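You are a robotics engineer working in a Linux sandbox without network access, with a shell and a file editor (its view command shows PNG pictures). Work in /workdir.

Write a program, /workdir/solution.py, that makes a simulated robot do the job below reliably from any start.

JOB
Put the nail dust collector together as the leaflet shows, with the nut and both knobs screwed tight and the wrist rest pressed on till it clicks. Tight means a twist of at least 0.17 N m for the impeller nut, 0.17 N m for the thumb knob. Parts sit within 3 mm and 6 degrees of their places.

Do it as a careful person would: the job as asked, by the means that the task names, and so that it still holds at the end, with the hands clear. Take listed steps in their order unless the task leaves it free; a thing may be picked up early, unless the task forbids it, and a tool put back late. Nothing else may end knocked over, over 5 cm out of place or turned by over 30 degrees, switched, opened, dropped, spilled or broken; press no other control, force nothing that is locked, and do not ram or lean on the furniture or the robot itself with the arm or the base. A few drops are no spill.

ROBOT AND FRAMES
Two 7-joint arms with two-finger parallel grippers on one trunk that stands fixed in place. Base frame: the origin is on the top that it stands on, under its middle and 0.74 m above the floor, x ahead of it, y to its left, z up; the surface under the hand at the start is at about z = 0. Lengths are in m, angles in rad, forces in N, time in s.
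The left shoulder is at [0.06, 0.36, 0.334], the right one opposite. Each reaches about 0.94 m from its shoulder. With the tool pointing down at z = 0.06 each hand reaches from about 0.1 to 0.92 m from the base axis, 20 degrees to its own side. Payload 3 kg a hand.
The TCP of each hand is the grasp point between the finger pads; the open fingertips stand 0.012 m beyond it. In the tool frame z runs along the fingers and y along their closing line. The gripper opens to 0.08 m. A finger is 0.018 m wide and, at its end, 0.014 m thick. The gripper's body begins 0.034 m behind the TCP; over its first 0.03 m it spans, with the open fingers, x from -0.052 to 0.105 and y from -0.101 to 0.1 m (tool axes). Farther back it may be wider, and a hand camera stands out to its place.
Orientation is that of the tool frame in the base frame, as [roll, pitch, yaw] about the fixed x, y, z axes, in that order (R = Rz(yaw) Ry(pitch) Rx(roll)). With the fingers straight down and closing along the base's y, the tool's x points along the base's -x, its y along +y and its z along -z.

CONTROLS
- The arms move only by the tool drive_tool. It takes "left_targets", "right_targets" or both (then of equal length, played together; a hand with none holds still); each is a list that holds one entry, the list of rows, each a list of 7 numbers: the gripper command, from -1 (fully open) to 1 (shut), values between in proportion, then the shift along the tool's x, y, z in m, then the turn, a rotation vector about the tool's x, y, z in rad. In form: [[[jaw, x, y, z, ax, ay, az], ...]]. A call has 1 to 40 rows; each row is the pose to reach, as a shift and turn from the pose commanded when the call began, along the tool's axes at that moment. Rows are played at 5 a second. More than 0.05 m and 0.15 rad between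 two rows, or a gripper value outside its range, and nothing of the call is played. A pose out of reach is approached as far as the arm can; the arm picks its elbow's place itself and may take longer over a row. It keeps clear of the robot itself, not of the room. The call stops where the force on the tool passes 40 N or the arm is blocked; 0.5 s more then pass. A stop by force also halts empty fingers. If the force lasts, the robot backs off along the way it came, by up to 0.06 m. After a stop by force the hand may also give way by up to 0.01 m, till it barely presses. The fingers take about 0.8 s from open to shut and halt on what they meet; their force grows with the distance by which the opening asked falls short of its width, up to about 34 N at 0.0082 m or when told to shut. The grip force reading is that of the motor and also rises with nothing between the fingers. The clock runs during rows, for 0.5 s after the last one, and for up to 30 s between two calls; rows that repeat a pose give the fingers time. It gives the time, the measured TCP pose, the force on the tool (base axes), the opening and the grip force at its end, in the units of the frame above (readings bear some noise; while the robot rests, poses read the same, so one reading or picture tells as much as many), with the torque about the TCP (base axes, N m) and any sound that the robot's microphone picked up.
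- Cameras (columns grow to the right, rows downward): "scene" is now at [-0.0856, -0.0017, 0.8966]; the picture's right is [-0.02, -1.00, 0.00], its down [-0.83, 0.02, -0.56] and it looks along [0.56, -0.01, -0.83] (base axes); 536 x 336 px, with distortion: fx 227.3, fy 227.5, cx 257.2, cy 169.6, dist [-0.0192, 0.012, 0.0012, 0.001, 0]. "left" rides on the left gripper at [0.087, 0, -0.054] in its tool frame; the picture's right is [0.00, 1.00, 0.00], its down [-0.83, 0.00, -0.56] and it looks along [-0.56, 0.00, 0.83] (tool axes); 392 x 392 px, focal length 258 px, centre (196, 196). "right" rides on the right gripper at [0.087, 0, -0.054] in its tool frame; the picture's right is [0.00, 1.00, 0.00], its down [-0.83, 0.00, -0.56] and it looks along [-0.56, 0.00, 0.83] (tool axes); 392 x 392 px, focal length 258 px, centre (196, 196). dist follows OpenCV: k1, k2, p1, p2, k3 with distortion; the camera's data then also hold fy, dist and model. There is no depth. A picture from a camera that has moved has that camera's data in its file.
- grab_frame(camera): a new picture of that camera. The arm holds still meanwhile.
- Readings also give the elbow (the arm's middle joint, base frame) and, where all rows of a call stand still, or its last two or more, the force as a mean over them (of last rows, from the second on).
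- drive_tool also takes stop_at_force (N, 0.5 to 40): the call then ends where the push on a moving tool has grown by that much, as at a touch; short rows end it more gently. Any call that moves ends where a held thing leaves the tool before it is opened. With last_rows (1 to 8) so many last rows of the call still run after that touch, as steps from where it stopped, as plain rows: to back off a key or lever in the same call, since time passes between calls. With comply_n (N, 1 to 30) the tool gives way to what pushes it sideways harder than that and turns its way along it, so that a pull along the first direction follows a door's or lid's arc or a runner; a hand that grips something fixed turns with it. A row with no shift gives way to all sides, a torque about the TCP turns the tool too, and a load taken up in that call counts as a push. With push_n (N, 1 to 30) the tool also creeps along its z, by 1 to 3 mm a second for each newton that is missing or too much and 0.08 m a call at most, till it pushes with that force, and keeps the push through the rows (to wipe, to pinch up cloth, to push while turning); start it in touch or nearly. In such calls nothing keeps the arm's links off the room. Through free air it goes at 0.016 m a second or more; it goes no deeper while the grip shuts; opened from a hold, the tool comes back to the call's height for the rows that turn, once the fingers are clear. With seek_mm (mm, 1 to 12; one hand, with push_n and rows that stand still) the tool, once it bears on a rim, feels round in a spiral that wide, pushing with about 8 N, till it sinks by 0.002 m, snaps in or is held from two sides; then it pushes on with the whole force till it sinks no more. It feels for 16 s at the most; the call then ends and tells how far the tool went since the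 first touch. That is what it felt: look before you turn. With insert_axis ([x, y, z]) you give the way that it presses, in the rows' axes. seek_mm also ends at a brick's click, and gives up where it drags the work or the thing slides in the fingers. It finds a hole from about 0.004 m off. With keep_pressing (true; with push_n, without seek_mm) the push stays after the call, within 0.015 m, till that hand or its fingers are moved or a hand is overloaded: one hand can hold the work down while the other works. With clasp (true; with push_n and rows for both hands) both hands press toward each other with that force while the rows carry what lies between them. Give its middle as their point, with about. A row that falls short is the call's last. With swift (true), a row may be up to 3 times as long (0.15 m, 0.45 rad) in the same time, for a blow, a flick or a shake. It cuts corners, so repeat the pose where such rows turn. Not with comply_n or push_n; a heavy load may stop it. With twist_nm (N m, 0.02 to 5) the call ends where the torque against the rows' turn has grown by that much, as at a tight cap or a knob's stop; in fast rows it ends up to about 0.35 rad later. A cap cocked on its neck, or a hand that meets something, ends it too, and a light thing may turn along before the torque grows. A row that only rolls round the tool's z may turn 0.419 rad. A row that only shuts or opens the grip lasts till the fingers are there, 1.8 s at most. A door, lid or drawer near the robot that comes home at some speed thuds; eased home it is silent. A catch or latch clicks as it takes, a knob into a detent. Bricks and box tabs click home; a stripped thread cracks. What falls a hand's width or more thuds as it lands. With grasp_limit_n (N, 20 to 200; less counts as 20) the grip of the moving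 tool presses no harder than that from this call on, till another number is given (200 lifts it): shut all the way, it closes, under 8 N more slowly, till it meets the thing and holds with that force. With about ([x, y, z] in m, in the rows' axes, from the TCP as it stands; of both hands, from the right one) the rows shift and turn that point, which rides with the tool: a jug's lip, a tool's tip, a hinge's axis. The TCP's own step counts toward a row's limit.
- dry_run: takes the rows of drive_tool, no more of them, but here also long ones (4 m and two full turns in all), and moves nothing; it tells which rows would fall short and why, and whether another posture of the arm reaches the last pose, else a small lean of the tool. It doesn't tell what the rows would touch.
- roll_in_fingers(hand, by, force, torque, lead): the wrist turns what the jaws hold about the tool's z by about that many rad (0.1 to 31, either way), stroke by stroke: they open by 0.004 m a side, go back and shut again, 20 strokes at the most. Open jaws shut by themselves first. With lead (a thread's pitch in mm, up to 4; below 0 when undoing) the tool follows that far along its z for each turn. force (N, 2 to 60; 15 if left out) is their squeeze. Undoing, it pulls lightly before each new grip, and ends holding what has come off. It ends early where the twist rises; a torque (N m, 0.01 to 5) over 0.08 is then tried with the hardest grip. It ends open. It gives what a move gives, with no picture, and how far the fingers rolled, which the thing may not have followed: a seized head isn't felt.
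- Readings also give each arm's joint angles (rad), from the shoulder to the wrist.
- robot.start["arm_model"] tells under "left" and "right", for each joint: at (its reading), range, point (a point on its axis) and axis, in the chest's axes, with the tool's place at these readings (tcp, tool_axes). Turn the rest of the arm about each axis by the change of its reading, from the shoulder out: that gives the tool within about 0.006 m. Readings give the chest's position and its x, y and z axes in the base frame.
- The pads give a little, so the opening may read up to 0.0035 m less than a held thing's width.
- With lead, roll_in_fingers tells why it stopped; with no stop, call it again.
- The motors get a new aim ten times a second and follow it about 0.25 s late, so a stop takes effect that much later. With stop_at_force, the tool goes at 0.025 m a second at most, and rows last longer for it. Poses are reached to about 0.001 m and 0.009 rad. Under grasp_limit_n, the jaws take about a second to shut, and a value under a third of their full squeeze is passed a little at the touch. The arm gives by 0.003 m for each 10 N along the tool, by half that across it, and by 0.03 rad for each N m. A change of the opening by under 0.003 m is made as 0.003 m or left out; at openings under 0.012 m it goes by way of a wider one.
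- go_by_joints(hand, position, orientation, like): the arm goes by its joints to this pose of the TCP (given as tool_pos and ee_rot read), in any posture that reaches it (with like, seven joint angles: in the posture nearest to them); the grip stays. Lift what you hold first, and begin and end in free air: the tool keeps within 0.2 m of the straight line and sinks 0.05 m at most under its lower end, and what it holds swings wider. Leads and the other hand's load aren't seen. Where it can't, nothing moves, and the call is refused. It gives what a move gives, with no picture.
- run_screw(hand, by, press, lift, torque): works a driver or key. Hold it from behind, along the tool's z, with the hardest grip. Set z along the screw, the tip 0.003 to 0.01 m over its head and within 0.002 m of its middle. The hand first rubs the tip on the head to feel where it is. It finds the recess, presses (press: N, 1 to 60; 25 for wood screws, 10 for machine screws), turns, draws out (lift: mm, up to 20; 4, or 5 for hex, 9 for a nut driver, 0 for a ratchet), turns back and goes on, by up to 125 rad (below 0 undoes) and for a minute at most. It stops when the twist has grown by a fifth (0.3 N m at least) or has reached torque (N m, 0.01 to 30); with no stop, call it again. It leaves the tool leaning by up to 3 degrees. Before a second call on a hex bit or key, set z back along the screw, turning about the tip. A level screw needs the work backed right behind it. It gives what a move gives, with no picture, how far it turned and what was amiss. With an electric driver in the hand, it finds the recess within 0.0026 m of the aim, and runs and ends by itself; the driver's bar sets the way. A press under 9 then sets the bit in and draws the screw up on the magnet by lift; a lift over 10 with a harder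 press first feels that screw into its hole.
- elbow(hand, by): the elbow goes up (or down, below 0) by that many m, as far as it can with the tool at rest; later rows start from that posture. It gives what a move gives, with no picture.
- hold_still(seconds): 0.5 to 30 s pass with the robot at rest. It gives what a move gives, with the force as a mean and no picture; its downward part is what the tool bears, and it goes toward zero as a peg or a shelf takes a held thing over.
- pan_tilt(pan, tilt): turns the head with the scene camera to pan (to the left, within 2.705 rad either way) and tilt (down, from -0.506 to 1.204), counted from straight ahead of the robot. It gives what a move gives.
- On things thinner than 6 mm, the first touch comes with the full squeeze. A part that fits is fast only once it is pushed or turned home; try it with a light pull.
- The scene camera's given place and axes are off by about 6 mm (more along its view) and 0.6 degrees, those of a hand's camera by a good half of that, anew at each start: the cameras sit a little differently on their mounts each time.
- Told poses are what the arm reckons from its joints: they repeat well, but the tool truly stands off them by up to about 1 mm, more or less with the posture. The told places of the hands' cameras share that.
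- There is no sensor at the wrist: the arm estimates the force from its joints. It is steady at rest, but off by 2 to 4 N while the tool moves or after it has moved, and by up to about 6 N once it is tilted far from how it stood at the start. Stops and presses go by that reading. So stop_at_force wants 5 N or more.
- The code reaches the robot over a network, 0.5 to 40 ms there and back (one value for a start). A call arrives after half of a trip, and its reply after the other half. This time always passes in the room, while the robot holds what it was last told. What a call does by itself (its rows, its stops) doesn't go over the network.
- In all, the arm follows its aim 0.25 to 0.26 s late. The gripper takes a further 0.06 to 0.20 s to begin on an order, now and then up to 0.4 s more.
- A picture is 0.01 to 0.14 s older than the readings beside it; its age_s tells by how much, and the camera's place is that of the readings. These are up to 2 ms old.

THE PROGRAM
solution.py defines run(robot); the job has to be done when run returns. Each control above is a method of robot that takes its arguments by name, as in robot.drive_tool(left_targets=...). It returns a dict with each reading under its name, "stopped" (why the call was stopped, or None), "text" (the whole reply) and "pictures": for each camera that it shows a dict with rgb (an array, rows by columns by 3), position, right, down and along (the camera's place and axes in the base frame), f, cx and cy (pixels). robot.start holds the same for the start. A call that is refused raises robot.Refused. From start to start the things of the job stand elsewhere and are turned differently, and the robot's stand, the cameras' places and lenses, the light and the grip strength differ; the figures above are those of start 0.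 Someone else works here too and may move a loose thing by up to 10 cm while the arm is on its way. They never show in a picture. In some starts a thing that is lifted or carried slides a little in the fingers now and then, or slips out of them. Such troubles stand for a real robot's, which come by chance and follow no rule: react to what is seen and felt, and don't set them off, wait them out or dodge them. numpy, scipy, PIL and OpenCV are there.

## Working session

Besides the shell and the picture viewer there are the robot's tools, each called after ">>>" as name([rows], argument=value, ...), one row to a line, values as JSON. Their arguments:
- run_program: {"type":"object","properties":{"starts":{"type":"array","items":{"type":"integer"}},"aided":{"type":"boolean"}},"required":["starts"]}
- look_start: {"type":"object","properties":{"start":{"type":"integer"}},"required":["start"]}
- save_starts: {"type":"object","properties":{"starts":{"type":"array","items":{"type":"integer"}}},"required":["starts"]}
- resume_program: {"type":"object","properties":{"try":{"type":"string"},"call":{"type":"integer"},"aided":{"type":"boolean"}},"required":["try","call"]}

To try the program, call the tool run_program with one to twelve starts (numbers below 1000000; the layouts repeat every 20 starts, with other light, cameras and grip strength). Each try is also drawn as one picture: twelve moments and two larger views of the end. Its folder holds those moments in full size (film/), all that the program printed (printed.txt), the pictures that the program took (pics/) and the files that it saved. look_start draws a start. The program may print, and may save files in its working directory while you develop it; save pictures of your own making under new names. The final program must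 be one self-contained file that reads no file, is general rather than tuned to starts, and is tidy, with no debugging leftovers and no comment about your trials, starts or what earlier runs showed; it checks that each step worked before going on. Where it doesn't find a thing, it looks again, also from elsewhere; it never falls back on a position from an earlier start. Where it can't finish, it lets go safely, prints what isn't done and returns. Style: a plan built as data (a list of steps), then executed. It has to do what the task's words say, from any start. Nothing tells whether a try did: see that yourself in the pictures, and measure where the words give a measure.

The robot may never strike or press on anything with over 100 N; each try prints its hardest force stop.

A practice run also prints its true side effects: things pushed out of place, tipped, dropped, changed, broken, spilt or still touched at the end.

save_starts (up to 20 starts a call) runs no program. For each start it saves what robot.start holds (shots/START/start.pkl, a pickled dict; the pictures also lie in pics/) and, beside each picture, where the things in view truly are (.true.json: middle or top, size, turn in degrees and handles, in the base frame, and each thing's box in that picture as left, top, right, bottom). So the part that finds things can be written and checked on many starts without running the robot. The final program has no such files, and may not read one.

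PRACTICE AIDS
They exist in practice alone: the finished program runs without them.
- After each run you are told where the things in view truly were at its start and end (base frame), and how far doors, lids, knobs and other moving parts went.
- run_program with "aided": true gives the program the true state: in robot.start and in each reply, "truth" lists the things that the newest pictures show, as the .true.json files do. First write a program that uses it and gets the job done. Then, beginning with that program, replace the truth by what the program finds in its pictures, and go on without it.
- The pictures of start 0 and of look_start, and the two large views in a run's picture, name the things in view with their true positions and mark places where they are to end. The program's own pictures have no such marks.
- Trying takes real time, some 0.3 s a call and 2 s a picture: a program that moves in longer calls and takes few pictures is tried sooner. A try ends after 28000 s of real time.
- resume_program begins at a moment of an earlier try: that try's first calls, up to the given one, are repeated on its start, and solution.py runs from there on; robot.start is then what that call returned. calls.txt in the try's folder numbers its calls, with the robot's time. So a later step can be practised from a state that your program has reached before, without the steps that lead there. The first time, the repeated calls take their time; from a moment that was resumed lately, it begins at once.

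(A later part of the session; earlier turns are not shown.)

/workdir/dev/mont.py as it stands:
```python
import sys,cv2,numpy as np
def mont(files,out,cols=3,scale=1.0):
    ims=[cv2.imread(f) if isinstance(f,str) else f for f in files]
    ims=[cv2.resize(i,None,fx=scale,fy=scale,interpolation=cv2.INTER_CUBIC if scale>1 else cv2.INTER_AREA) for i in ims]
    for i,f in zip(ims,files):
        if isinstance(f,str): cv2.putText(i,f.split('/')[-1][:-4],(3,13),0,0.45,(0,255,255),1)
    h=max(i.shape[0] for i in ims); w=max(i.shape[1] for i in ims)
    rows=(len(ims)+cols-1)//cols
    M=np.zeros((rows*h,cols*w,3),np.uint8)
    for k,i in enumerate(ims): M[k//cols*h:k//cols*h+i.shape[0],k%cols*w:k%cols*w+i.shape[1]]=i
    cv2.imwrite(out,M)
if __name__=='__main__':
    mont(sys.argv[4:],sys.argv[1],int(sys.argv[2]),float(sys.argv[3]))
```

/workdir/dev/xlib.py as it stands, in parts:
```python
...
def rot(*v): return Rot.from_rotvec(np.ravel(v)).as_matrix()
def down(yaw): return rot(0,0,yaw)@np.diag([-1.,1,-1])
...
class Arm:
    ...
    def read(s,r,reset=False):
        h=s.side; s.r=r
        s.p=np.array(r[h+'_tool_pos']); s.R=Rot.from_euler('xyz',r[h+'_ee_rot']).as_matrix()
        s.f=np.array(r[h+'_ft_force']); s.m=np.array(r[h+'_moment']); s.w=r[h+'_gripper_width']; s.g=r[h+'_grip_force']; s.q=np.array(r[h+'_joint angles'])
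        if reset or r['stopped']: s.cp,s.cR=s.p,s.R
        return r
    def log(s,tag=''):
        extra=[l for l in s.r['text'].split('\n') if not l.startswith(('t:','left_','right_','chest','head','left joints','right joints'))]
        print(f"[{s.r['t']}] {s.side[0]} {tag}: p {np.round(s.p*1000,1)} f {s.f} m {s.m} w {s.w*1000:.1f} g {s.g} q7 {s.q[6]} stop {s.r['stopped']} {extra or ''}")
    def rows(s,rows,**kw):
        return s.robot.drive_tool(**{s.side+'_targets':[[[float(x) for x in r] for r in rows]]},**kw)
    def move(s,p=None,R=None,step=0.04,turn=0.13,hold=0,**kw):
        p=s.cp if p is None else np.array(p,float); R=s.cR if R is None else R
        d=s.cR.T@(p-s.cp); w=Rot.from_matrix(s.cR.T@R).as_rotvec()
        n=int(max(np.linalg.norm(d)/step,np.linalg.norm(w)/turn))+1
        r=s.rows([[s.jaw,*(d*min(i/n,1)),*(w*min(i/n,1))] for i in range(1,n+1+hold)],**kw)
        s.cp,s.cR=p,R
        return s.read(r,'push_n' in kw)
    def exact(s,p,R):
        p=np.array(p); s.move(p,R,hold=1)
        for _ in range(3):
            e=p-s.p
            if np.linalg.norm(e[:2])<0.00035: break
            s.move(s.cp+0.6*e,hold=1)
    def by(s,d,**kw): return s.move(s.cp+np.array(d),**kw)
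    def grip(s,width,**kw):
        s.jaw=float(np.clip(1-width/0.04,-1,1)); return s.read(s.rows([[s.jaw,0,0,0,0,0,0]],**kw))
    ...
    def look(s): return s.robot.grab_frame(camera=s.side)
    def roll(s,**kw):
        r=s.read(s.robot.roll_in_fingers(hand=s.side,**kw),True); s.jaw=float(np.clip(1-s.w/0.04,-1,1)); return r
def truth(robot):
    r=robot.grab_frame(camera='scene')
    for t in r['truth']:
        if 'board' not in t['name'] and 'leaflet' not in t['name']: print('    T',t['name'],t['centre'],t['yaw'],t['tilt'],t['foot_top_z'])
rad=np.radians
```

>>> run_program(starts=[0], aided=true)

```text
start 0: the program ran to its end; ended at 73 s after 46 calls; force stops 0; side effects: none; picture: runs/008_start0/film.png
truly, at the start (base frame, m): collector housing middle [0.535, -0.077, 0.038], turned 86.0 degrees; fan impeller middle [0.518, -0.349, 0.016], turned -97.0 degrees; pleated filter middle [0.454, 0.323, 0.021], turned -50.0 degrees; top grille middle [0.637, 0.274, 0.021], turned 89.0 degrees; impeller nut middle [0.62, -0.211, 0.008], turned -149.0 degrees; thumb knob middle [0.401, -0.216, 0.014], turned -3.0 degrees; thumb knob middle [0.427, -0.367, 0.02], turned -9.0 degrees; wrist rest middle [0.621, -0.418, 0.017], turned -73.0 degrees; impeller board middle [0.541, -0.337, 0.003], turned 78.0 degrees; dust collector leaflet middle [0.238, -0.096, 0.133], turned 86.0 degrees; filter board middle [0.564, 0.275, 0.003], turned 89.0 degrees
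truly, at the end (base frame, m): collector housing middle [0.535, -0.077, 0.038], turned 86.0 degrees; fan impeller middle [0.518, -0.349, 0.016], turned -97.0 degrees; impeller nut middle [0.62, -0.212, 0.008], turned -152.0 degrees; thumb knob middle [0.401, -0.216, 0.014], turned -3.0 degrees; thumb knob middle [0.427, -0.367, 0.02], turned -9.0 degrees; wrist rest middle [0.623, -0.423, 0.017], turned -73.0 degrees; impeller board middle [0.541, -0.337, 0.003], turned 78.0 degrees; filter board middle [0.564, 0.275, 0.003], turned 89.0 degrees; dust collector leaflet middle [0.238, -0.096, 0.133], turned 86.0 degrees
[10.2] r housing top: p [585.2 -79.9  72.3] f [-1.1  1.2  1.4] m [-0.15 -0.3   0.21] w 0.0 g 26.6 q7 0.618 stop stopped in row 17 (right hand): the force on the tool changed by as much as was asked; the commanded pose now lies on the row's line, as far along as the tool got ["stopped in row 17 (right hand): the force on the tool changed by as much as was asked; the commanded pose now lies on the row's line, as far along as the tool got"]
[11.2] r : p [585.3 -80.   72.3] f [-1.1  1.1  1.2] m [-0.18 -0.27  0.21] w 0.0 g 26.4 q7 0.618 stop None 
[16.9] r table: p [ 539.8 -210.    25.7] f [ 0.1 -0.4  2. ] m [0.13 0.05 0.15] w 0.0 g 26.3 q7 0.429 stop stopped in row 9 (right hand): the force on the tool changed by as much as was asked; the commanded pose now lies on the row's line, as far along as the tool got ["stopped in row 9 (right hand): the force on the tool changed by as much as was asked; the commanded pose now lies on the row's line, as far along as the tool got"]
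[23.9] r at rest: p [ 621.2 -418.    28.6] f [0.3 0.7 0.5] m [0.07 0.02 0.16] w 50.4 g 0.1 q7 1.086 stop None 
[25.3] r gripped: p [ 621.2 -418.1   28.6] f [0.1 0.5 0.1] m [0.04 0.01 0.14] w 33.1 g 34.1 q7 1.086 stop None 
[26.7] r lifted: p [ 621.  -417.9  178.6] f [ 0.5  1.4 -0.8] m [ 0.04  0.08 -0.03] w 33.1 g 33.7 q7 1.131 stop None 
[29.4] r show: p [550.2 -49.6 300.4] f [1.3 0.5 0.3] m [ 0.08 -0.21  0.02] w 33.1 g 33.6 q7 0.735 stop None 
[33.0] l look: p [565.3  44.4 300.2] f [-3.2 -0.6 -6. ] m [-0.58  0.24  0.59] w 79.9 g 0.1 q7 -0.833 stop None 
[35.0] l look: p [535.   14.2 300.3] f [-2.5  2.2 -4.6] m [-0.34 -0.33  0.22] w 79.9 g 0.0 q7 -1.196 stop None 
[51.6] r at nut: p [ 619.9 -210.9   14.7] f [ 0.2 -0.2  0.8] m [ 0.01 -0.04  0.01] w 40.0 g 0.0 q7 1.061 stop None 
[52.7] r gripped: p [ 619.9 -210.9   14.7] f [ 0.2 -0.1  1. ] m [ 0.01 -0.05  0.  ] w 23.4 g 33.9 q7 1.061 stop None 
[54.0] r lifted: p [ 619.1 -211.5  165.4] f [-0.8  1.4 -1.7] m [-0.09  0.05 -0.11] w 23.4 g 33.9 q7 1.052 stop None 
[57.1] r show: p [550.3 -50.2 300.1] f [1.  0.9 0.4] m [ 0.19 -0.33  0.02] w 23.4 g 34.4 q7 0.73 stop None 
[60.0] l look: p [565.8  44.  300.4] f [-4.  1. -4.] m [-0.11  0.28  0.57] w 79.9 g 0.0 q7 -0.836 stop None 
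[62.1] l look: p [535.3  14.3 299.9] f [-2.   0.6 -3.9] m [-0.39 -0.27  0.27] w 79.9 g 0.0 q7 -1.199 stop None
```

```bash
cd /workdir && R=$(ls -d runs/* | tail -1); head -8 $R/printed.txt; python3 dev/mont.py pics/a.png 4 1.2 $(ls $R/pics/*.png | grep -v 000_ | head -8)
```

```text
[10.2] r housing top: p [585.2 -79.9  72.3] f [-1.1  1.2  1.4] m [-0.15 -0.3   0.21] w 0.0 g 26.6 q7 0.618 stop stopped in row 17 (right hand): the force on the tool changed by as much as was asked; the commanded pose now lies on the row's line, as far along as the tool got ["stopped in row 17 (right hand): the force on the tool changed by as much as was asked; the commanded pose now lies on the row's line, as far along as the tool got"]
[11.2] r : p [585.3 -80.   72.3] f [-1.1  1.1  1.2] m [-0.18 -0.27  0.21] w 0.0 g 26.4 q7 0.618 stop None 
[16.9] r table: p [ 539.8 -210.    25.7] f [ 0.1 -0.4  2. ] m [0.13 0.05 0.15] w 0.0 g 26.3 q7 0.429 stop stopped in row 9 (right hand): the force on the tool changed by as much as was asked; the commanded pose now lies on the row's line, as far along as the tool got ["stopped in row 9 (right hand): the force on the tool changed by as much as was asked; the commanded pose now lies on the row's line, as far along as the tool got"]
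[23.9] r at rest: p [ 621.2 -418.    28.6] f [0.3 0.7 0.5] m [0.07 0.02 0.16] w 50.4 g 0.1 q7 1.086 stop None 
[25.3] r gripped: p [ 621.2 -418.1   28.6] f [0.1 0.5 0.1] m [0.04 0.01 0.14] w 33.1 g 34.1 q7 1.086 stop None 
[26.7] r lifted: p [ 621.  -417.9  178.6] f [ 0.5  1.4 -0.8] m [ 0.04  0.08 -0.03] w 33.1 g 33.7 q7 1.131 stop None 
[29.4] r show: p [550.2 -49.6 300.4] f [1.3 0.5 0.3] m [ 0.08 -0.21  0.02] w 33.1 g 33.6 q7 0.735 stop None 
[33.0] l look: p [565.3  44.4 300.2] f [-3.2 -0.6 -6. ] m [-0.58  0.24  0.59] w 79.9 g 0.1 q7 -0.833 stop None 
```

View /workdir/pics/a.png

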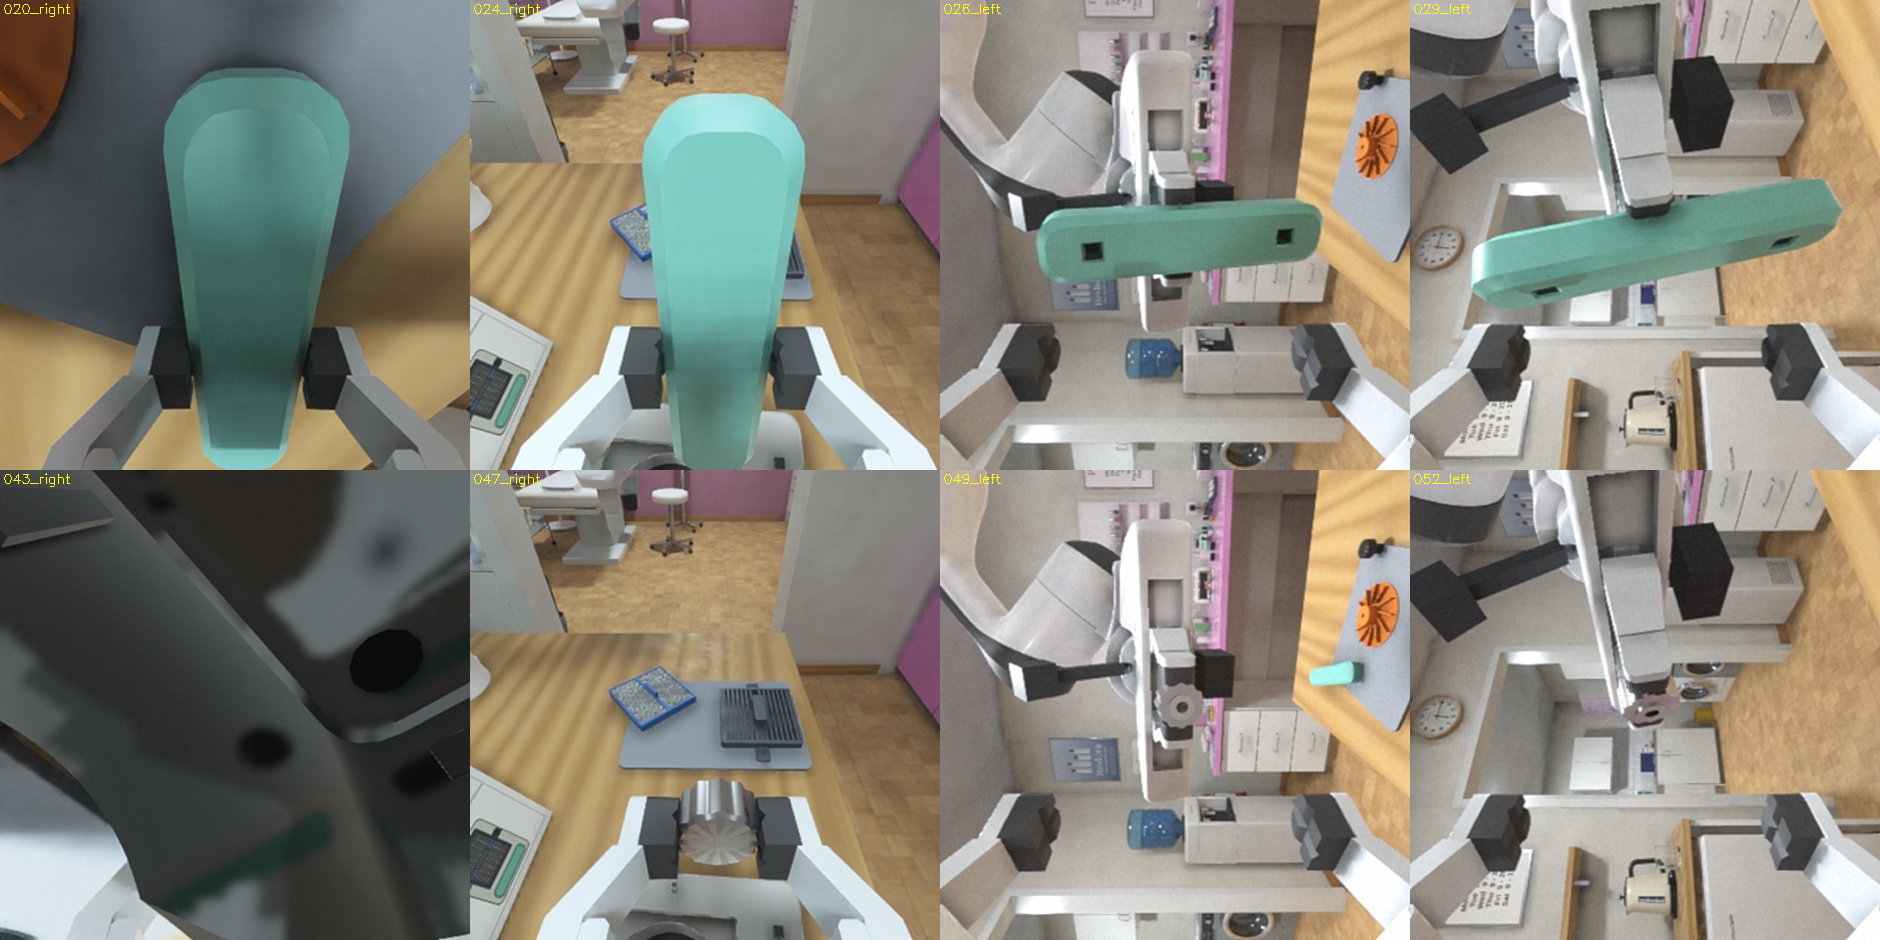

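```bash
cd /workdir && python3 - <<'EOF'
import sys; sys.path.insert(0,'dev')
from mont import mont
import cv2
R='runs/008_start0/pics/'
mont([cv2.imread(R+'049_left.png')[160:240,160:240],cv2.imread(R+'052_left.png')[160:240,160:240],cv2.imread(R+'047_right.png')[250:330,165:245],cv2.imread(R+'026_left.png')[165:245,75:155]],'pics/a.png',4,5)
EOF
cat > dev/x2.py <<'EOF'
H=np.array([0.5132,-0.0753,0]); HY=rad(86.08)
def hp(x,y,z): return H+rot(0,0,HY)@np.array([x,y,z])
def run(robot):
    L,R=Arm(robot,'left'),Arm(robot,'right')
    L.move((0.45,0.35,0.3))
    p=np.array([0.5175,-0.3486,0.0])
    R.grip(0.036); R.move(p+[0,0,0.1],down(0)); R.exact(p+[0,0,0.045],down(0))
    R.by((0,0,-0.025),step=0.002,stop_at_force=6); R.log('blades')
    R.by((0,0,0.001)); R.grip(0); R.log('gripped'); R.look(); zg=R.p[2]-0.006
    R.by((0,0,0.12)); R.look()
    G=down(rad(-60))
    R.move(hp(0,0,0.15),G); R.exact(hp(0,0,0.052+zg),G); R.log('over shaft'); R.look()
    R.by((0,0,-0.04),step=0.002,stop_at_force=6); R.log('down; expected %.1f'%(1000*(zg+0.016))); R.look()
    if R.p[2]>zg+0.02:
        R.read(R.rows([[1,0,0,0,0,0,0]]*2,push_n=8,seek_mm=4),True); R.log('seek')
    R.grip(0.036); R.by((0,0,0.12)); truth(robot); R.look()
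    p=np.array([0.6198,-0.2113,0.0])
    G=down(rad(80))
    R.grip(0.04); R.move(p+[0,0,0.15],G); R.exact(p+[0,0,0.035],G); R.look(); R.by((0,0,-0.02),step=0.01); R.log('at nut')
    R.grip(0); R.log('gripped'); R.look(); zg=R.p[2]
    R.by((0,0,0.12)); G=down(0)
    R.move(hp(0,0,0.14),G); R.exact(hp(0,0,0.052+zg),G); R.log('over shaft'); R.look()
    R.by((0,0,-0.02),step=0.002,stop_at_force=6); R.log('down; zg %.1f'%(1000*zg)); R.look()
    R.read(robot.hold_still(seconds=0.5)); R.log()
    for k in range(4):
        R.roll(by=6.28,force=15,torque=0.25,lead=0.8); R.log('roll'); R.look(); truth(robot)
EOF
cat dev/xlib.py dev/x2.py > solution.py
```

```text
(no output)
```

View /workdir/pics/a.png

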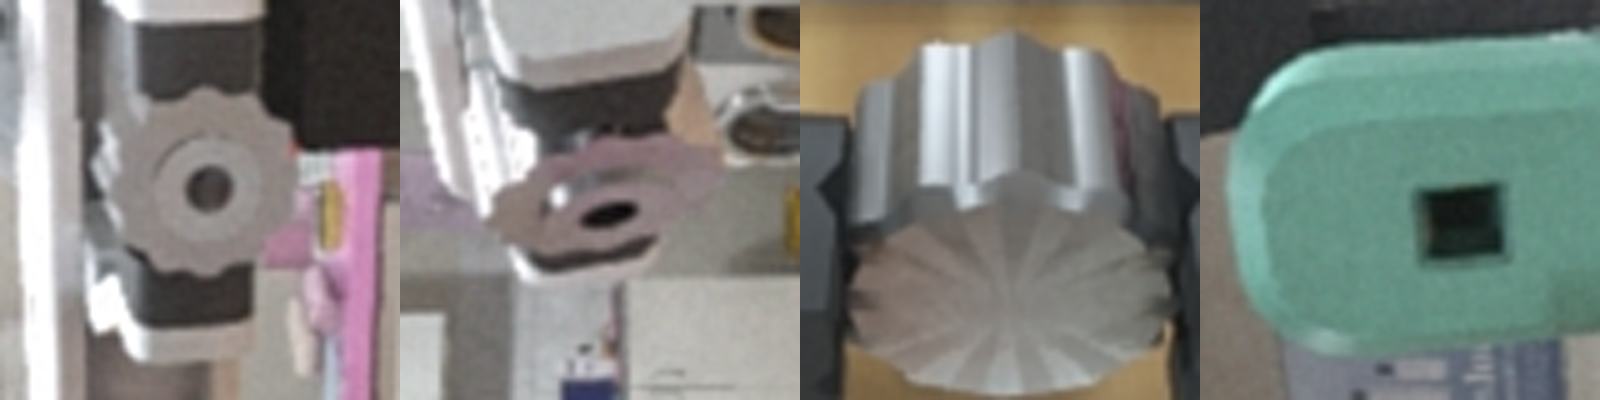

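>>> run_program(starts=[0], aided=true)

```text
start 0: the program ran to its end; ended at 160 s after 53 calls; force stops 0; side effects: none; picture: runs/009_start0/film.png
truly, at the start (base frame, m): collector housing middle [0.535, -0.077, 0.038], turned 86.0 degrees; fan impeller middle [0.518, -0.349, 0.016], turned -97.0 degrees; pleated filter middle [0.454, 0.323, 0.021], turned -50.0 degrees; top grille middle [0.637, 0.274, 0.021], turned 89.0 degrees; impeller nut middle [0.62, -0.211, 0.008], turned -149.0 degrees; thumb knob middle [0.401, -0.216, 0.014], turned -3.0 degrees; thumb knob middle [0.427, -0.367, 0.02], turned -9.0 degrees; wrist rest middle [0.621, -0.418, 0.017], turned -73.0 degrees; impeller board middle [0.541, -0.337, 0.003], turned 78.0 degrees; dust collector leaflet middle [0.238, -0.096, 0.133], turned 86.0 degrees; filter board middle [0.564, 0.275, 0.003], turned 89.0 degrees
truly, at the end (base frame, m): collector housing middle [0.535, -0.077, 0.038], turned 86.0 degrees; fan impeller middle [0.514, -0.075, 0.026], turned -157.0 degrees; pleated filter middle [0.454, 0.323, 0.021], turned -50.0 degrees; top grille middle [0.637, 0.274, 0.021], turned 89.0 degrees; impeller nut middle [0.513, -0.075, 0.046], turned 135.0 degrees; thumb knob middle [0.401, -0.216, 0.014], turned -3.0 degrees; thumb knob middle [0.427, -0.367, 0.02], turned -9.0 degrees; dust collector leaflet middle [0.238, -0.096, 0.133], turned 86.0 degrees; impeller board middle [0.541, -0.337, 0.003], turned 78.0 degrees; filter board middle [0.564, 0.275, 0.003], turned 89.0 degrees
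t"]
[46.3] r : p [513.7 -74.8  61.3] f [ 0.3 -1.3  0.7] m [0.19 0.1  0.02] w 24.1 g 34.4 q7 0.696 stop None 
[74.0] r roll: p [512.7 -75.   60.9] f [-0.3  0.7  0.2] m [-0.07  0.    0.18] w 38.2 g 0.0 q7 0.473 stop None ['fingers rolled: 6.283', 'strokes: 4']
    T collector housing [0.535, -0.077, 0.038] 86.0 0 [0.0, 0.075]
    T fan impeller [0.514, -0.075, 0.026] -157.0 0 [0.016, 0.036]
    T pleated filter [0.454, 0.323, 0.021] -50.0 0 [0.006, 0.035]
    T top grille [0.637, 0.274, 0.021] 89.0 0 [0.006, 0.036]
    T impeller nut [0.513, -0.075, 0.049] 132.0 0 [0.041, 0.056]
    T thumb knob [0.401, -0.216, 0.014] -3.0 180 [0.0, 0.027]
    T thumb knob [0.427, -0.367, 0.02] -9.0 0 [0.006, 0.033]
[102.4] r roll: p [512.6 -74.9  59.9] f [0.2 0.8 0.9] m [-0.02  0.08  0.06] w 38.2 g 0.0 q7 0.487 stop None ['fingers rolled: 6.283', 'strokes: 4']
    T collector housing [0.535, -0.077, 0.038] 86.0 0 [0.0, 0.075]
    T fan impeller [0.514, -0.075, 0.026] -157.0 0 [0.016, 0.036]
    T pleated filter [0.454, 0.323, 0.021] -50.0 0 [0.006, 0.035]
    T top grille [0.637, 0.274, 0.021] 89.0 0 [0.006, 0.036]
    T impeller nut [0.513, -0.075, 0.048] 133.0 0 [0.04, 0.055]
    T thumb knob [0.401, -0.216, 0.014] -3.0 180 [0.0, 0.027]
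    T thumb knob [0.427, -0.367, 0.02] -9.0 0 [0.006, 0.033]
[131.0] r roll: p [512.4 -74.8  59.6] f [-0.1  0.8 -0.8] m [-0.06  0.    0.13] w 38.2 g 0.1 q7 0.475 stop None ['fingers rolled: 6.283', 'strokes: 4']
    T collector housing [0.535, -0.077, 0.038] 86.0 0 [0.0, 0.075]
    T fan impeller [0.514, -0.075, 0.026] -157.0 0 [0.016, 0.036]
    T pleated filter [0.454, 0.323, 0.021] -50.0 0 [0.006, 0.035]
    T top grille [0.637, 0.274, 0.021] 89.0 0 [0.006, 0.036]
    T impeller nut [0.513, -0.075, 0.047] 135.0 0 [0.039, 0.054]
    T thumb knob [0.401, -0.216, 0.014] -3.0 180 [0.0, 0.027]
    T thumb knob [0.427, -0.367, 0.02] -9.0 0 [0.006, 0.033]
[159.9] r roll: p [512.2 -75.   58.8] f [ 0.2 -0.1  0. ] m [-0.06 -0.07  0.09] w 38.2 g 0.1 q7 0.473 stop None ['fingers rolled: 6.283', 'strokes: 4']
    T collector housing [0.535, -0.077, 0.038] 86.0 0 [0.0, 0.075]
    T fan impeller [0.514, -0.075, 0.026] -157.0 0 [0.016, 0.036]
    T pleated filter [0.454, 0.323, 0.021] -50.0 0 [0.006, 0.035]
    T top grille [0.637, 0.274, 0.021] 89.0 0 [0.006, 0.036]
    T impeller nut [0.513, -0.075, 0.046] 135.0 0 [0.038, 0.053]
    T thumb knob [0.401, -0.216, 0.014] -3.0 180 [0.0, 0.027]
    T thumb knob [0.427, -0.367, 0.02] -9.0 0 [0.006, 0.033]
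```

```bash
cd /workdir && R=$(ls -d runs/* | tail -1); grep -vE "T (pleated|top|thumb|wrist)" $R/printed.txt | cut -c1-420; python3 dev/mont.py pics/b.png 5 0.9 $(ls $R/pics/*right.png | grep -v 000_ | head -15)
```

```text
[9.2] r blades: p [ 517.2 -348.7   27. ] f [-0.3  0.7  2.5] m [-0.05 -0.12  0.16] w 36.4 g 0.1 q7 0.042 stop stopped in row 12 (right hand): the force on the tool changed by as much as was asked; the commanded pose now lies on the row's line, as far along as the tool got ["stopped in row 12 (right hand): the force on the tool changed by as much as was asked; the commanded pose now lies on the row's line, as far along
[10.8] r gripped: p [ 517.1 -348.9   28.1] f [0.3 0.5 1.2] m [-0.08  0.01  0.1 ] w 27.0 g 34.7 q7 0.042 stop None 
[18.4] r over shaft: p [513.4 -75.2  74. ] f [ 0.7  0.5 -0.4] m [0.05 0.04 0.08] w 27.0 g 34.4 q7 1.682 stop None 
[23.3] r down; expected 38.1: p [513.8 -75.1  37.9] f [0.7 1.4 0.4] m [0.   0.12 0.16] w 27.0 g 34.6 q7 1.693 stop stopped in row 21 (right hand): the force on the tool changed by as much as was asked; the commanded pose now lies on the row's line, as far along as the tool got ["stopped in row 21 (right hand): the force on the tool changed by as much as was asked; the commanded pose now lies on the row's line, as far
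    T collector housing [0.535, -0.077, 0.038] 86.0 0 [0.0, 0.075]
    T fan impeller [0.514, -0.075, 0.026] -157.0 0 [0.016, 0.036]
    T impeller nut [0.62, -0.211, 0.008] -149.0 0 [0.0, 0.015]
[35.2] r at nut: p [ 619.8 -211.2   14.8] f [0.4 0.5 0.9] m [-0.05  0.03  0.08] w 40.0 g 0.0 q7 -0.892 stop None 
[36.1] r gripped: p [ 619.8 -211.1   14.9] f [0.6 0.3 1.5] m [-0.03  0.02  0.08] w 24.1 g 34.1 q7 -0.892 stop None 
[43.8] r over shaft: p [513.6 -75.3  67. ] f [-0.7  1.6  0.4] m [-0.01 -0.09  0.09] w 24.1 g 34.0 q7 0.691 stop None 
[45.3] r down; zg 14.9: p [513.7 -74.8  61.2] f [ 0.4 -1.1  0.5] m [0.16 0.12 0.01] w 24.1 g 33.5 q7 0.696 stop stopped in row 5 (right hand): the force on the tool changed by as much as was asked; the commanded pose now lies on the row's line, as far along as the tool got ["stopped in row 5 (right hand): the force on the tool changed by as much as was asked; the commanded pose now lies on the row's line, as far alon
[46.3] r : p [513.7 -74.8  61.3] f [ 0.3 -1.3  0.7] m [0.19 0.1  0.02] w 24.1 g 34.4 q7 0.696 stop None 
[74.0] r roll: p [512.7 -75.   60.9] f [-0.3  0.7  0.2] m [-0.07  0.    0.18] w 38.2 g 0.0 q7 0.473 stop None ['fingers rolled: 6.283', 'strokes: 4']
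    T collector housing [0.535, -0.077, 0.038] 86.0 0 [0.0, 0.075]
    T fan impeller [0.514, -0.075, 0.026] -157.0 0 [0.016, 0.036]
    T impeller nut [0.513, -0.075, 0.049] 132.0 0 [0.041, 0.056]
[102.4] r roll: p [512.6 -74.9  59.9] f [0.2 0.8 0.9] m [-0.02  0.08  0.06] w 38.2 g 0.0 q7 0.487 stop None ['fingers rolled: 6.283', 'strokes: 4']
    T collector housing [0.535, -0.077, 0.038] 86.0 0 [0.0, 0.075]
    T fan impeller [0.514, -0.075, 0.026] -157.0 0 [0.016, 0.036]
    T impeller nut [0.513, -0.075, 0.048] 133.0 0 [0.04, 0.055]
[131.0] r roll: p [512.4 -74.8  59.6] f [-0.1  0.8 -0.8] m [-0.06  0.    0.13] w 38.2 g 0.1 q7 0.475 stop None ['fingers rolled: 6.283', 'strokes: 4']
    T collector housing [0.535, -0.077, 0.038] 86.0 0 [0.0, 0.075]
    T fan impeller [0.514, -0.075, 0.026] -157.0 0 [0.016, 0.036]
    T impeller nut [0.513, -0.075, 0.047] 135.0 0 [0.039, 0.054]
[159.9] r roll: p [512.2 -75.   58.8] f [ 0.2 -0.1  0. ] m [-0.06 -0.07  0.09] w 38.2 g 0.1 q7 0.473 stop None ['fingers rolled: 6.283', 'strokes: 4']
    T collector housing [0.535, -0.077, 0.038] 86.0 0 [0.0, 0.075]
    T fan impeller [0.514, -0.075, 0.026] -157.0 0 [0.016, 0.036]
    T impeller nut [0.513, -0.075, 0.046] 135.0 0 [0.038, 0.053]
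```

View /workdir/pics/b.png

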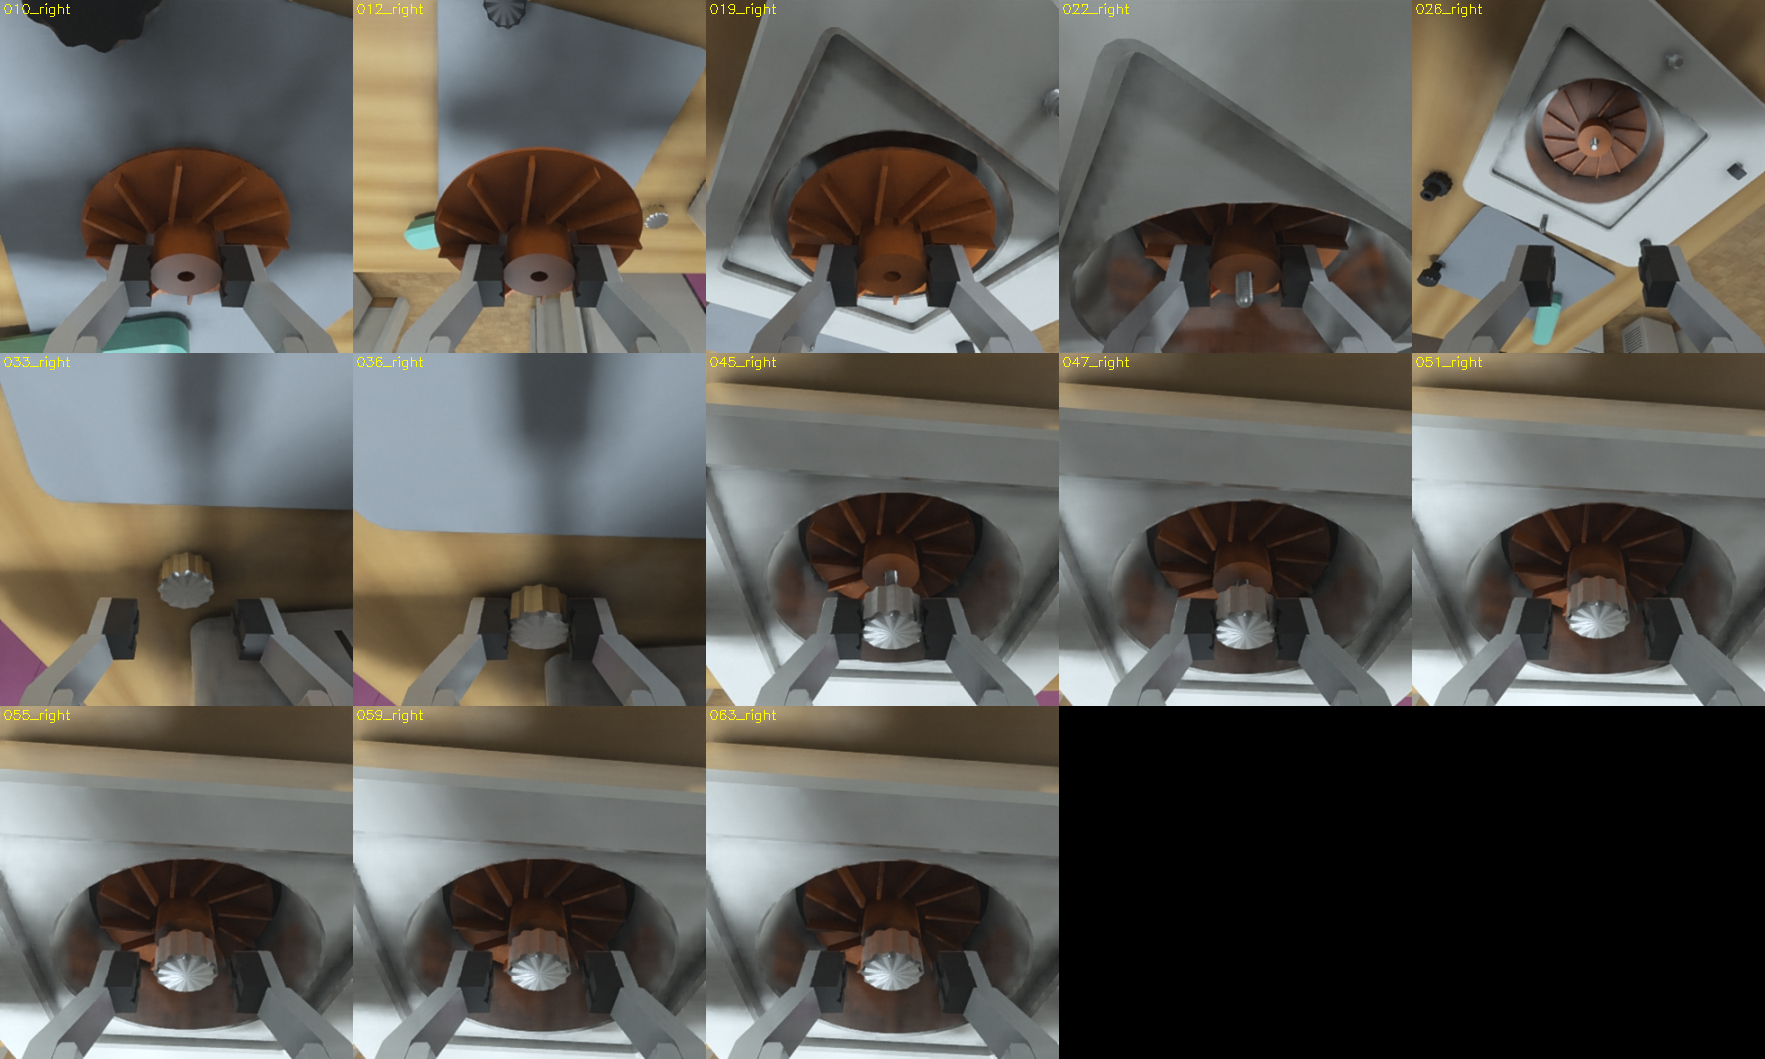

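```bash
cd /workdir && tail -5 runs/009_start0/calls.txt && sed -i "s/ stop {s.r\['stopped'\]} {extra or ''}/ {' | '.join(e[:150] for e in extra)}/" dev/xlib.py && cat > dev/x3.py <<'EOF'
H=np.array([0.5132,-0.0753,0]); HY=rad(86.08)
def hp(x,y,z): return H+rot(0,0,HY)@np.array([x,y,z])
def run(robot):
    robot.start=robot.hold_still(seconds=0.5)
    L,R=Arm(robot,'left'),Arm(robot,'right')
    R.exact(hp(0,0,0.054),R.R); R.log('start')
    R.roll(by=25,force=15,torque=0.25,lead=1.0); R.log('roll'); print(R.r['text']); R.look(); truth(robot)
    R.grip(0); R.log('grip')
    R0=R.cR
    for a in (0.03,0.06,0.09,0.12):
        R.move(R=R0@rot(0,0,a),hold=2); R.log('twist %.2f'%a); print('   turned',Rot.from_matrix(R0.T@R.R).as_rotvec())
        if abs(R.m[2])>0.3: break
    R.move(R=R0); R.log('back')
    R.grip(0.04); R.by((0,0,0.12)); R.look(); truth(robot)
    R.move((0.5,-0.35,0.25))
    p=np.array([0.454,0.3229,0]); G=down(rad(-50.5))
    L.grip(0.03); L.move(p+[0,0,0.12],G); L.exact(p+[0,0,0.055],G); L.look(); L.by((0,0,-0.03),step=0.002,stop_at_force=6); L.log('filter top')
    L.by((0,0,0.0015)); L.grip(0); L.log('gripped'); L.look(); zg=L.p[2]-0.006
    G=down(HY-np.pi)
    L.by((0,0,0.12)); L.move(hp(0,0,0.15),G); L.exact(hp(0,0,0.066+zg),G); L.log('over'); L.look()
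    L.by((0,0,-0.02),step=0.002,stop_at_force=6); L.log('down zg %.1f'%(zg*1000)); L.grip(0.03); L.by((0,0,0.1)); L.look(); truth(robot)
    p=np.array([0.6374,0.274,0]); G=down(rad(89.15-180))
    L.grip(0.035); L.move(p+[0,0,0.15],G); L.exact(p+[0,0,0.055],G); L.look(); L.by((0,0,-0.03),step=0.002,stop_at_force=6); L.log('grille top')
    L.by((0,0,0.0015)); L.grip(0); L.log('gripped'); L.look(); zg=L.p[2]-0.006
    G=down(HY-np.pi)
    L.by((0,0,0.12)); L.move(hp(0,0,0.15),G); L.exact(hp(0,0,0.085+zg),G); L.log('over'); L.look()
    L.by((0,0,-0.035),step=0.002,stop_at_force=6); L.log('down zg %.1f'%(zg*1000)); L.look()
    if L.p[2]>zg+0.063:
        L.read(L.rows([[1,0,0,0,0,0,0]]*2,push_n=8,seek_mm=4),True); L.log('seek')
    L.grip(0.035); L.by((0,0,0.1)); L.look(); truth(robot)
    L.move((0.5,0.3,0.25))
    p=np.array([0.427,-0.3668,0.0]); G=down(0)
    R.move(p+[0,0,0.15],G); R.exact(p+[0,0,0.053],G); R.look(); R.by((0,0,-0.02),step=0.01); R.log('at knob')
    R.grip(0); R.log('gripped'); R.look(); zg=R.p[2]-0.006
    R.by((0,0,0.12)); R.move(hp(-0.0775,0,0.14),G); R.exact(hp(-0.0775,0,0.08+zg),G); R.log('over stud'); R.look()
    R.by((0,0,-0.02),step=0.002,stop_at_force=6); R.log('down; zg %.1f'%(1000*zg)); R.look()
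    R.read(R.rows([[1,0,0,0,0,0,0]]*2,push_n=5,seek_mm=3),True); R.log('seek'); truth(robot)
    for k in range(3):
        R.roll(by=31,force=15,torque=0.25,lead=1.0); R.log('roll'); R.look(); truth(robot)
        if R.r['fingers rolled']<25: break
    R.by((0,0,0.08)); R.look()
    p=np.array([0.6216,-0.4178,0.028]); G=down(rad(-73))
    R.grip(0.05); R.move(p+[0,0,0.14],G); R.exact(p+[0,0,0.02],G); R.by((0,0,-0.02),step=0.01); R.grip(0); R.log('gripped'); R.look(); zg=R.p[2]-0.006
    G=down(HY)
    R.by((0,0,0.12)); R.move(hp(0,-0.094,0.15),G); R.exact(hp(0,-0.094,0.074+zg),G); R.log('over'); R.look()
    R.by((0,0,-0.02),step=0.002,stop_at_force=6); R.log('down zg %.1f'%(zg*1000)); R.look(); truth(robot)
    R.grip(0.045); R.by((0,0,0.03)); R.look(); truth(robot); R.grip(0)
    R.by((0,0,-0.03),step=0.002,stop_at_force=6); R.log('touch')
    for F in (8,12,16,20,25,30):
        R.read(R.rows([[1,0,0,0,0,0,0]]*8,push_n=F),True); R.log('push %d'%F)
    R.by((0,0,0.1)); R.grip(0.08); R.look(); truth(robot)
EOF
cat dev/xlib.py dev/x3.py > solution.py
```

```text
49 131.0 s grab_frame
50 131.1 s grab_frame
51 159.9 s roll_in_fingers
52 159.9 s grab_frame
53 159.9 s grab_frame
```

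>>> resume_program(try="009_start0", call=53, aided=true)

```text
start 0: the program ran to its end; ended at 415 s after 110 calls; force stops 0; side effects: none; picture: runs/010_start0/film.png
truly, at the start (base frame, m): collector housing middle [0.535, -0.077, 0.038], turned 86.0 degrees; fan impeller middle [0.518, -0.349, 0.016], turned -97.0 degrees; pleated filter middle [0.454, 0.323, 0.021], turned -50.0 degrees; top grille middle [0.637, 0.274, 0.021], turned 89.0 degrees; impeller nut middle [0.62, -0.211, 0.008], turned -149.0 degrees; thumb knob middle [0.401, -0.216, 0.014], turned -3.0 degrees; thumb knob middle [0.427, -0.367, 0.02], turned -9.0 degrees; wrist rest middle [0.621, -0.418, 0.017], turned -73.0 degrees; impeller board middle [0.541, -0.337, 0.003], turned 78.0 degrees; dust collector leaflet middle [0.238, -0.096, 0.133], turned 86.0 degrees; filter board middle [0.564, 0.275, 0.003], turned 89.0 degrees
truly, at the end (base frame, m): collector housing middle [0.533, -0.078, 0.038], turned 86.0 degrees; pleated filter middle [0.51, -0.075, 0.069], turned -94.0 degrees; top grille middle [0.508, -0.078, 0.083], turned 87.0 degrees; thumb knob middle [0.401, -0.216, 0.014], turned -3.0 degrees; thumb knob middle [0.506, -0.153, 0.081], turned 47.0 degrees; wrist rest middle [0.621, -0.416, 0.017], turned -72.0 degrees; filter board middle [0.564, 0.275, 0.003], turned 89.0 degrees; impeller board middle [0.541, -0.337, 0.003], turned 78.0 degrees; dust collector leaflet middle [0.238, -0.096, 0.133], turned 86.0 degrees
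er [0.513, -0.075, 0.069] -94.0 0 [0.054, 0.083]
    T top grille [0.513, -0.077, 0.075] 86.0 0 [0.06, 0.09]
    T thumb knob [0.401, -0.216, 0.014] -3.0 180 [0.0, 0.027]
    T thumb knob [0.507, -0.153, 0.081] 47.0 0 [0.067, 0.094]
    T wrist rest [0.621, -0.418, 0.017] -73.0 0 [0.006, 0.028]
[383.4] r gripped: p [ 621.9 -418.    28.3] f [ 0.2 -0.5  2.3] m [ 0.13 -0.1   0.23] w 33.1 g 34.0 q7 0.599 
[390.7] r over: p [606.9 -81.5  96.1] f [-0.2  0.4 -0.6] m [ 0.14 -0.05  0.02] w 0.0 g 26.3 q7 -1.216 
[393.4] r down zg 22.3: p [607.3 -81.7  76.5] f [ 0.5 -0.2  0.4] m [-0.07  0.04  0.17] w 0.0 g 26.5 q7 -1.227 
    T collector housing [0.534, -0.078, 0.038] 86.0 0 [0.0, 0.075]
    T pleated filter [0.513, -0.075, 0.069] -94.0 0 [0.054, 0.083]
    T top grille [0.513, -0.077, 0.075] 86.0 0 [0.06, 0.09]
    T thumb knob [0.401, -0.216, 0.014] -3.0 180 [0.0, 0.027]
    T thumb knob [0.507, -0.153, 0.081] 47.0 0 [0.067, 0.094]
    T wrist rest [0.621, -0.416, 0.017] -72.0 0 [0.006, 0.028]
    T collector housing [0.533, -0.078, 0.038] 86.0 0 [0.0, 0.075]
    T pleated filter [0.51, -0.075, 0.069] -94.0 0 [0.054, 0.083]
    T top grille [0.508, -0.078, 0.083] 87.0 5 [0.06, 0.106]
    T thumb knob [0.401, -0.216, 0.014] -3.0 180 [0.0, 0.027]
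    T thumb knob [0.505, -0.153, 0.081] 47.0 0 [0.067, 0.094]
    T wrist rest [0.621, -0.416, 0.017] -72.0 0 [0.006, 0.028]
[400.3] r touch: p [606.7 -81.4  76.6] f [0.2 0.  0.4] m [ 0.06 -0.26 -0.04] w 0.0 g 19.4 q7 -1.218 
[402.4] r push 8: p [607.2 -80.9  72.2] f [-2.5 -0.4  7.9] m [-0.07 -0.14  0.03] w 0.0 g 19.7 q7 -1.222 
[404.5] r push 12: p [607.2 -80.9  72.2] f [-4.5 -1.4 12.4] m [-0.07 -0.11  0.04] w 0.0 g 20.0 q7 -1.222 
[406.6] r push 16: p [607.2 -80.9  72.2] f [-5.3 -1.9 14.5] m [-0.08 -0.11  0.06] w 0.0 g 19.8 q7 -1.22 
[408.8] r push 20: p [607.2 -80.9  72.2] f [-8.2 -3.6 20.9] m [-0.1  -0.07  0.06] w 0.0 g 19.9 q7 -1.22 
[410.9] r push 25: p [607.2 -80.9  72.2] f [-10.2  -4.6  25.6] m [-0.14 -0.02  0.06] w 0.0 g 20.1 q7 -1.22 
[413.0] r push 30: p [607.3 -80.9  72.2] f [-12.1  -5.4  29.9] m [-0.15  0.01  0.09] w 0.0 g 20.1 q7 -1.22 
    T collector housing [0.533, -0.078, 0.038] 86.0 0 [0.0, 0.075]
    T pleated filter [0.51, -0.075, 0.069] -94.0 0 [0.054, 0.083]
    T top grille [0.508, -0.078, 0.083] 87.0 5 [0.06, 0.106]
    T thumb knob [0.401, -0.216, 0.014] -3.0 180 [0.0, 0.027]
    T thumb knob [0.506, -0.153, 0.081] 47.0 0 [0.067, 0.094]
    T wrist rest [0.621, -0.416, 0.017] -72.0 0 [0.006, 0.028]
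```

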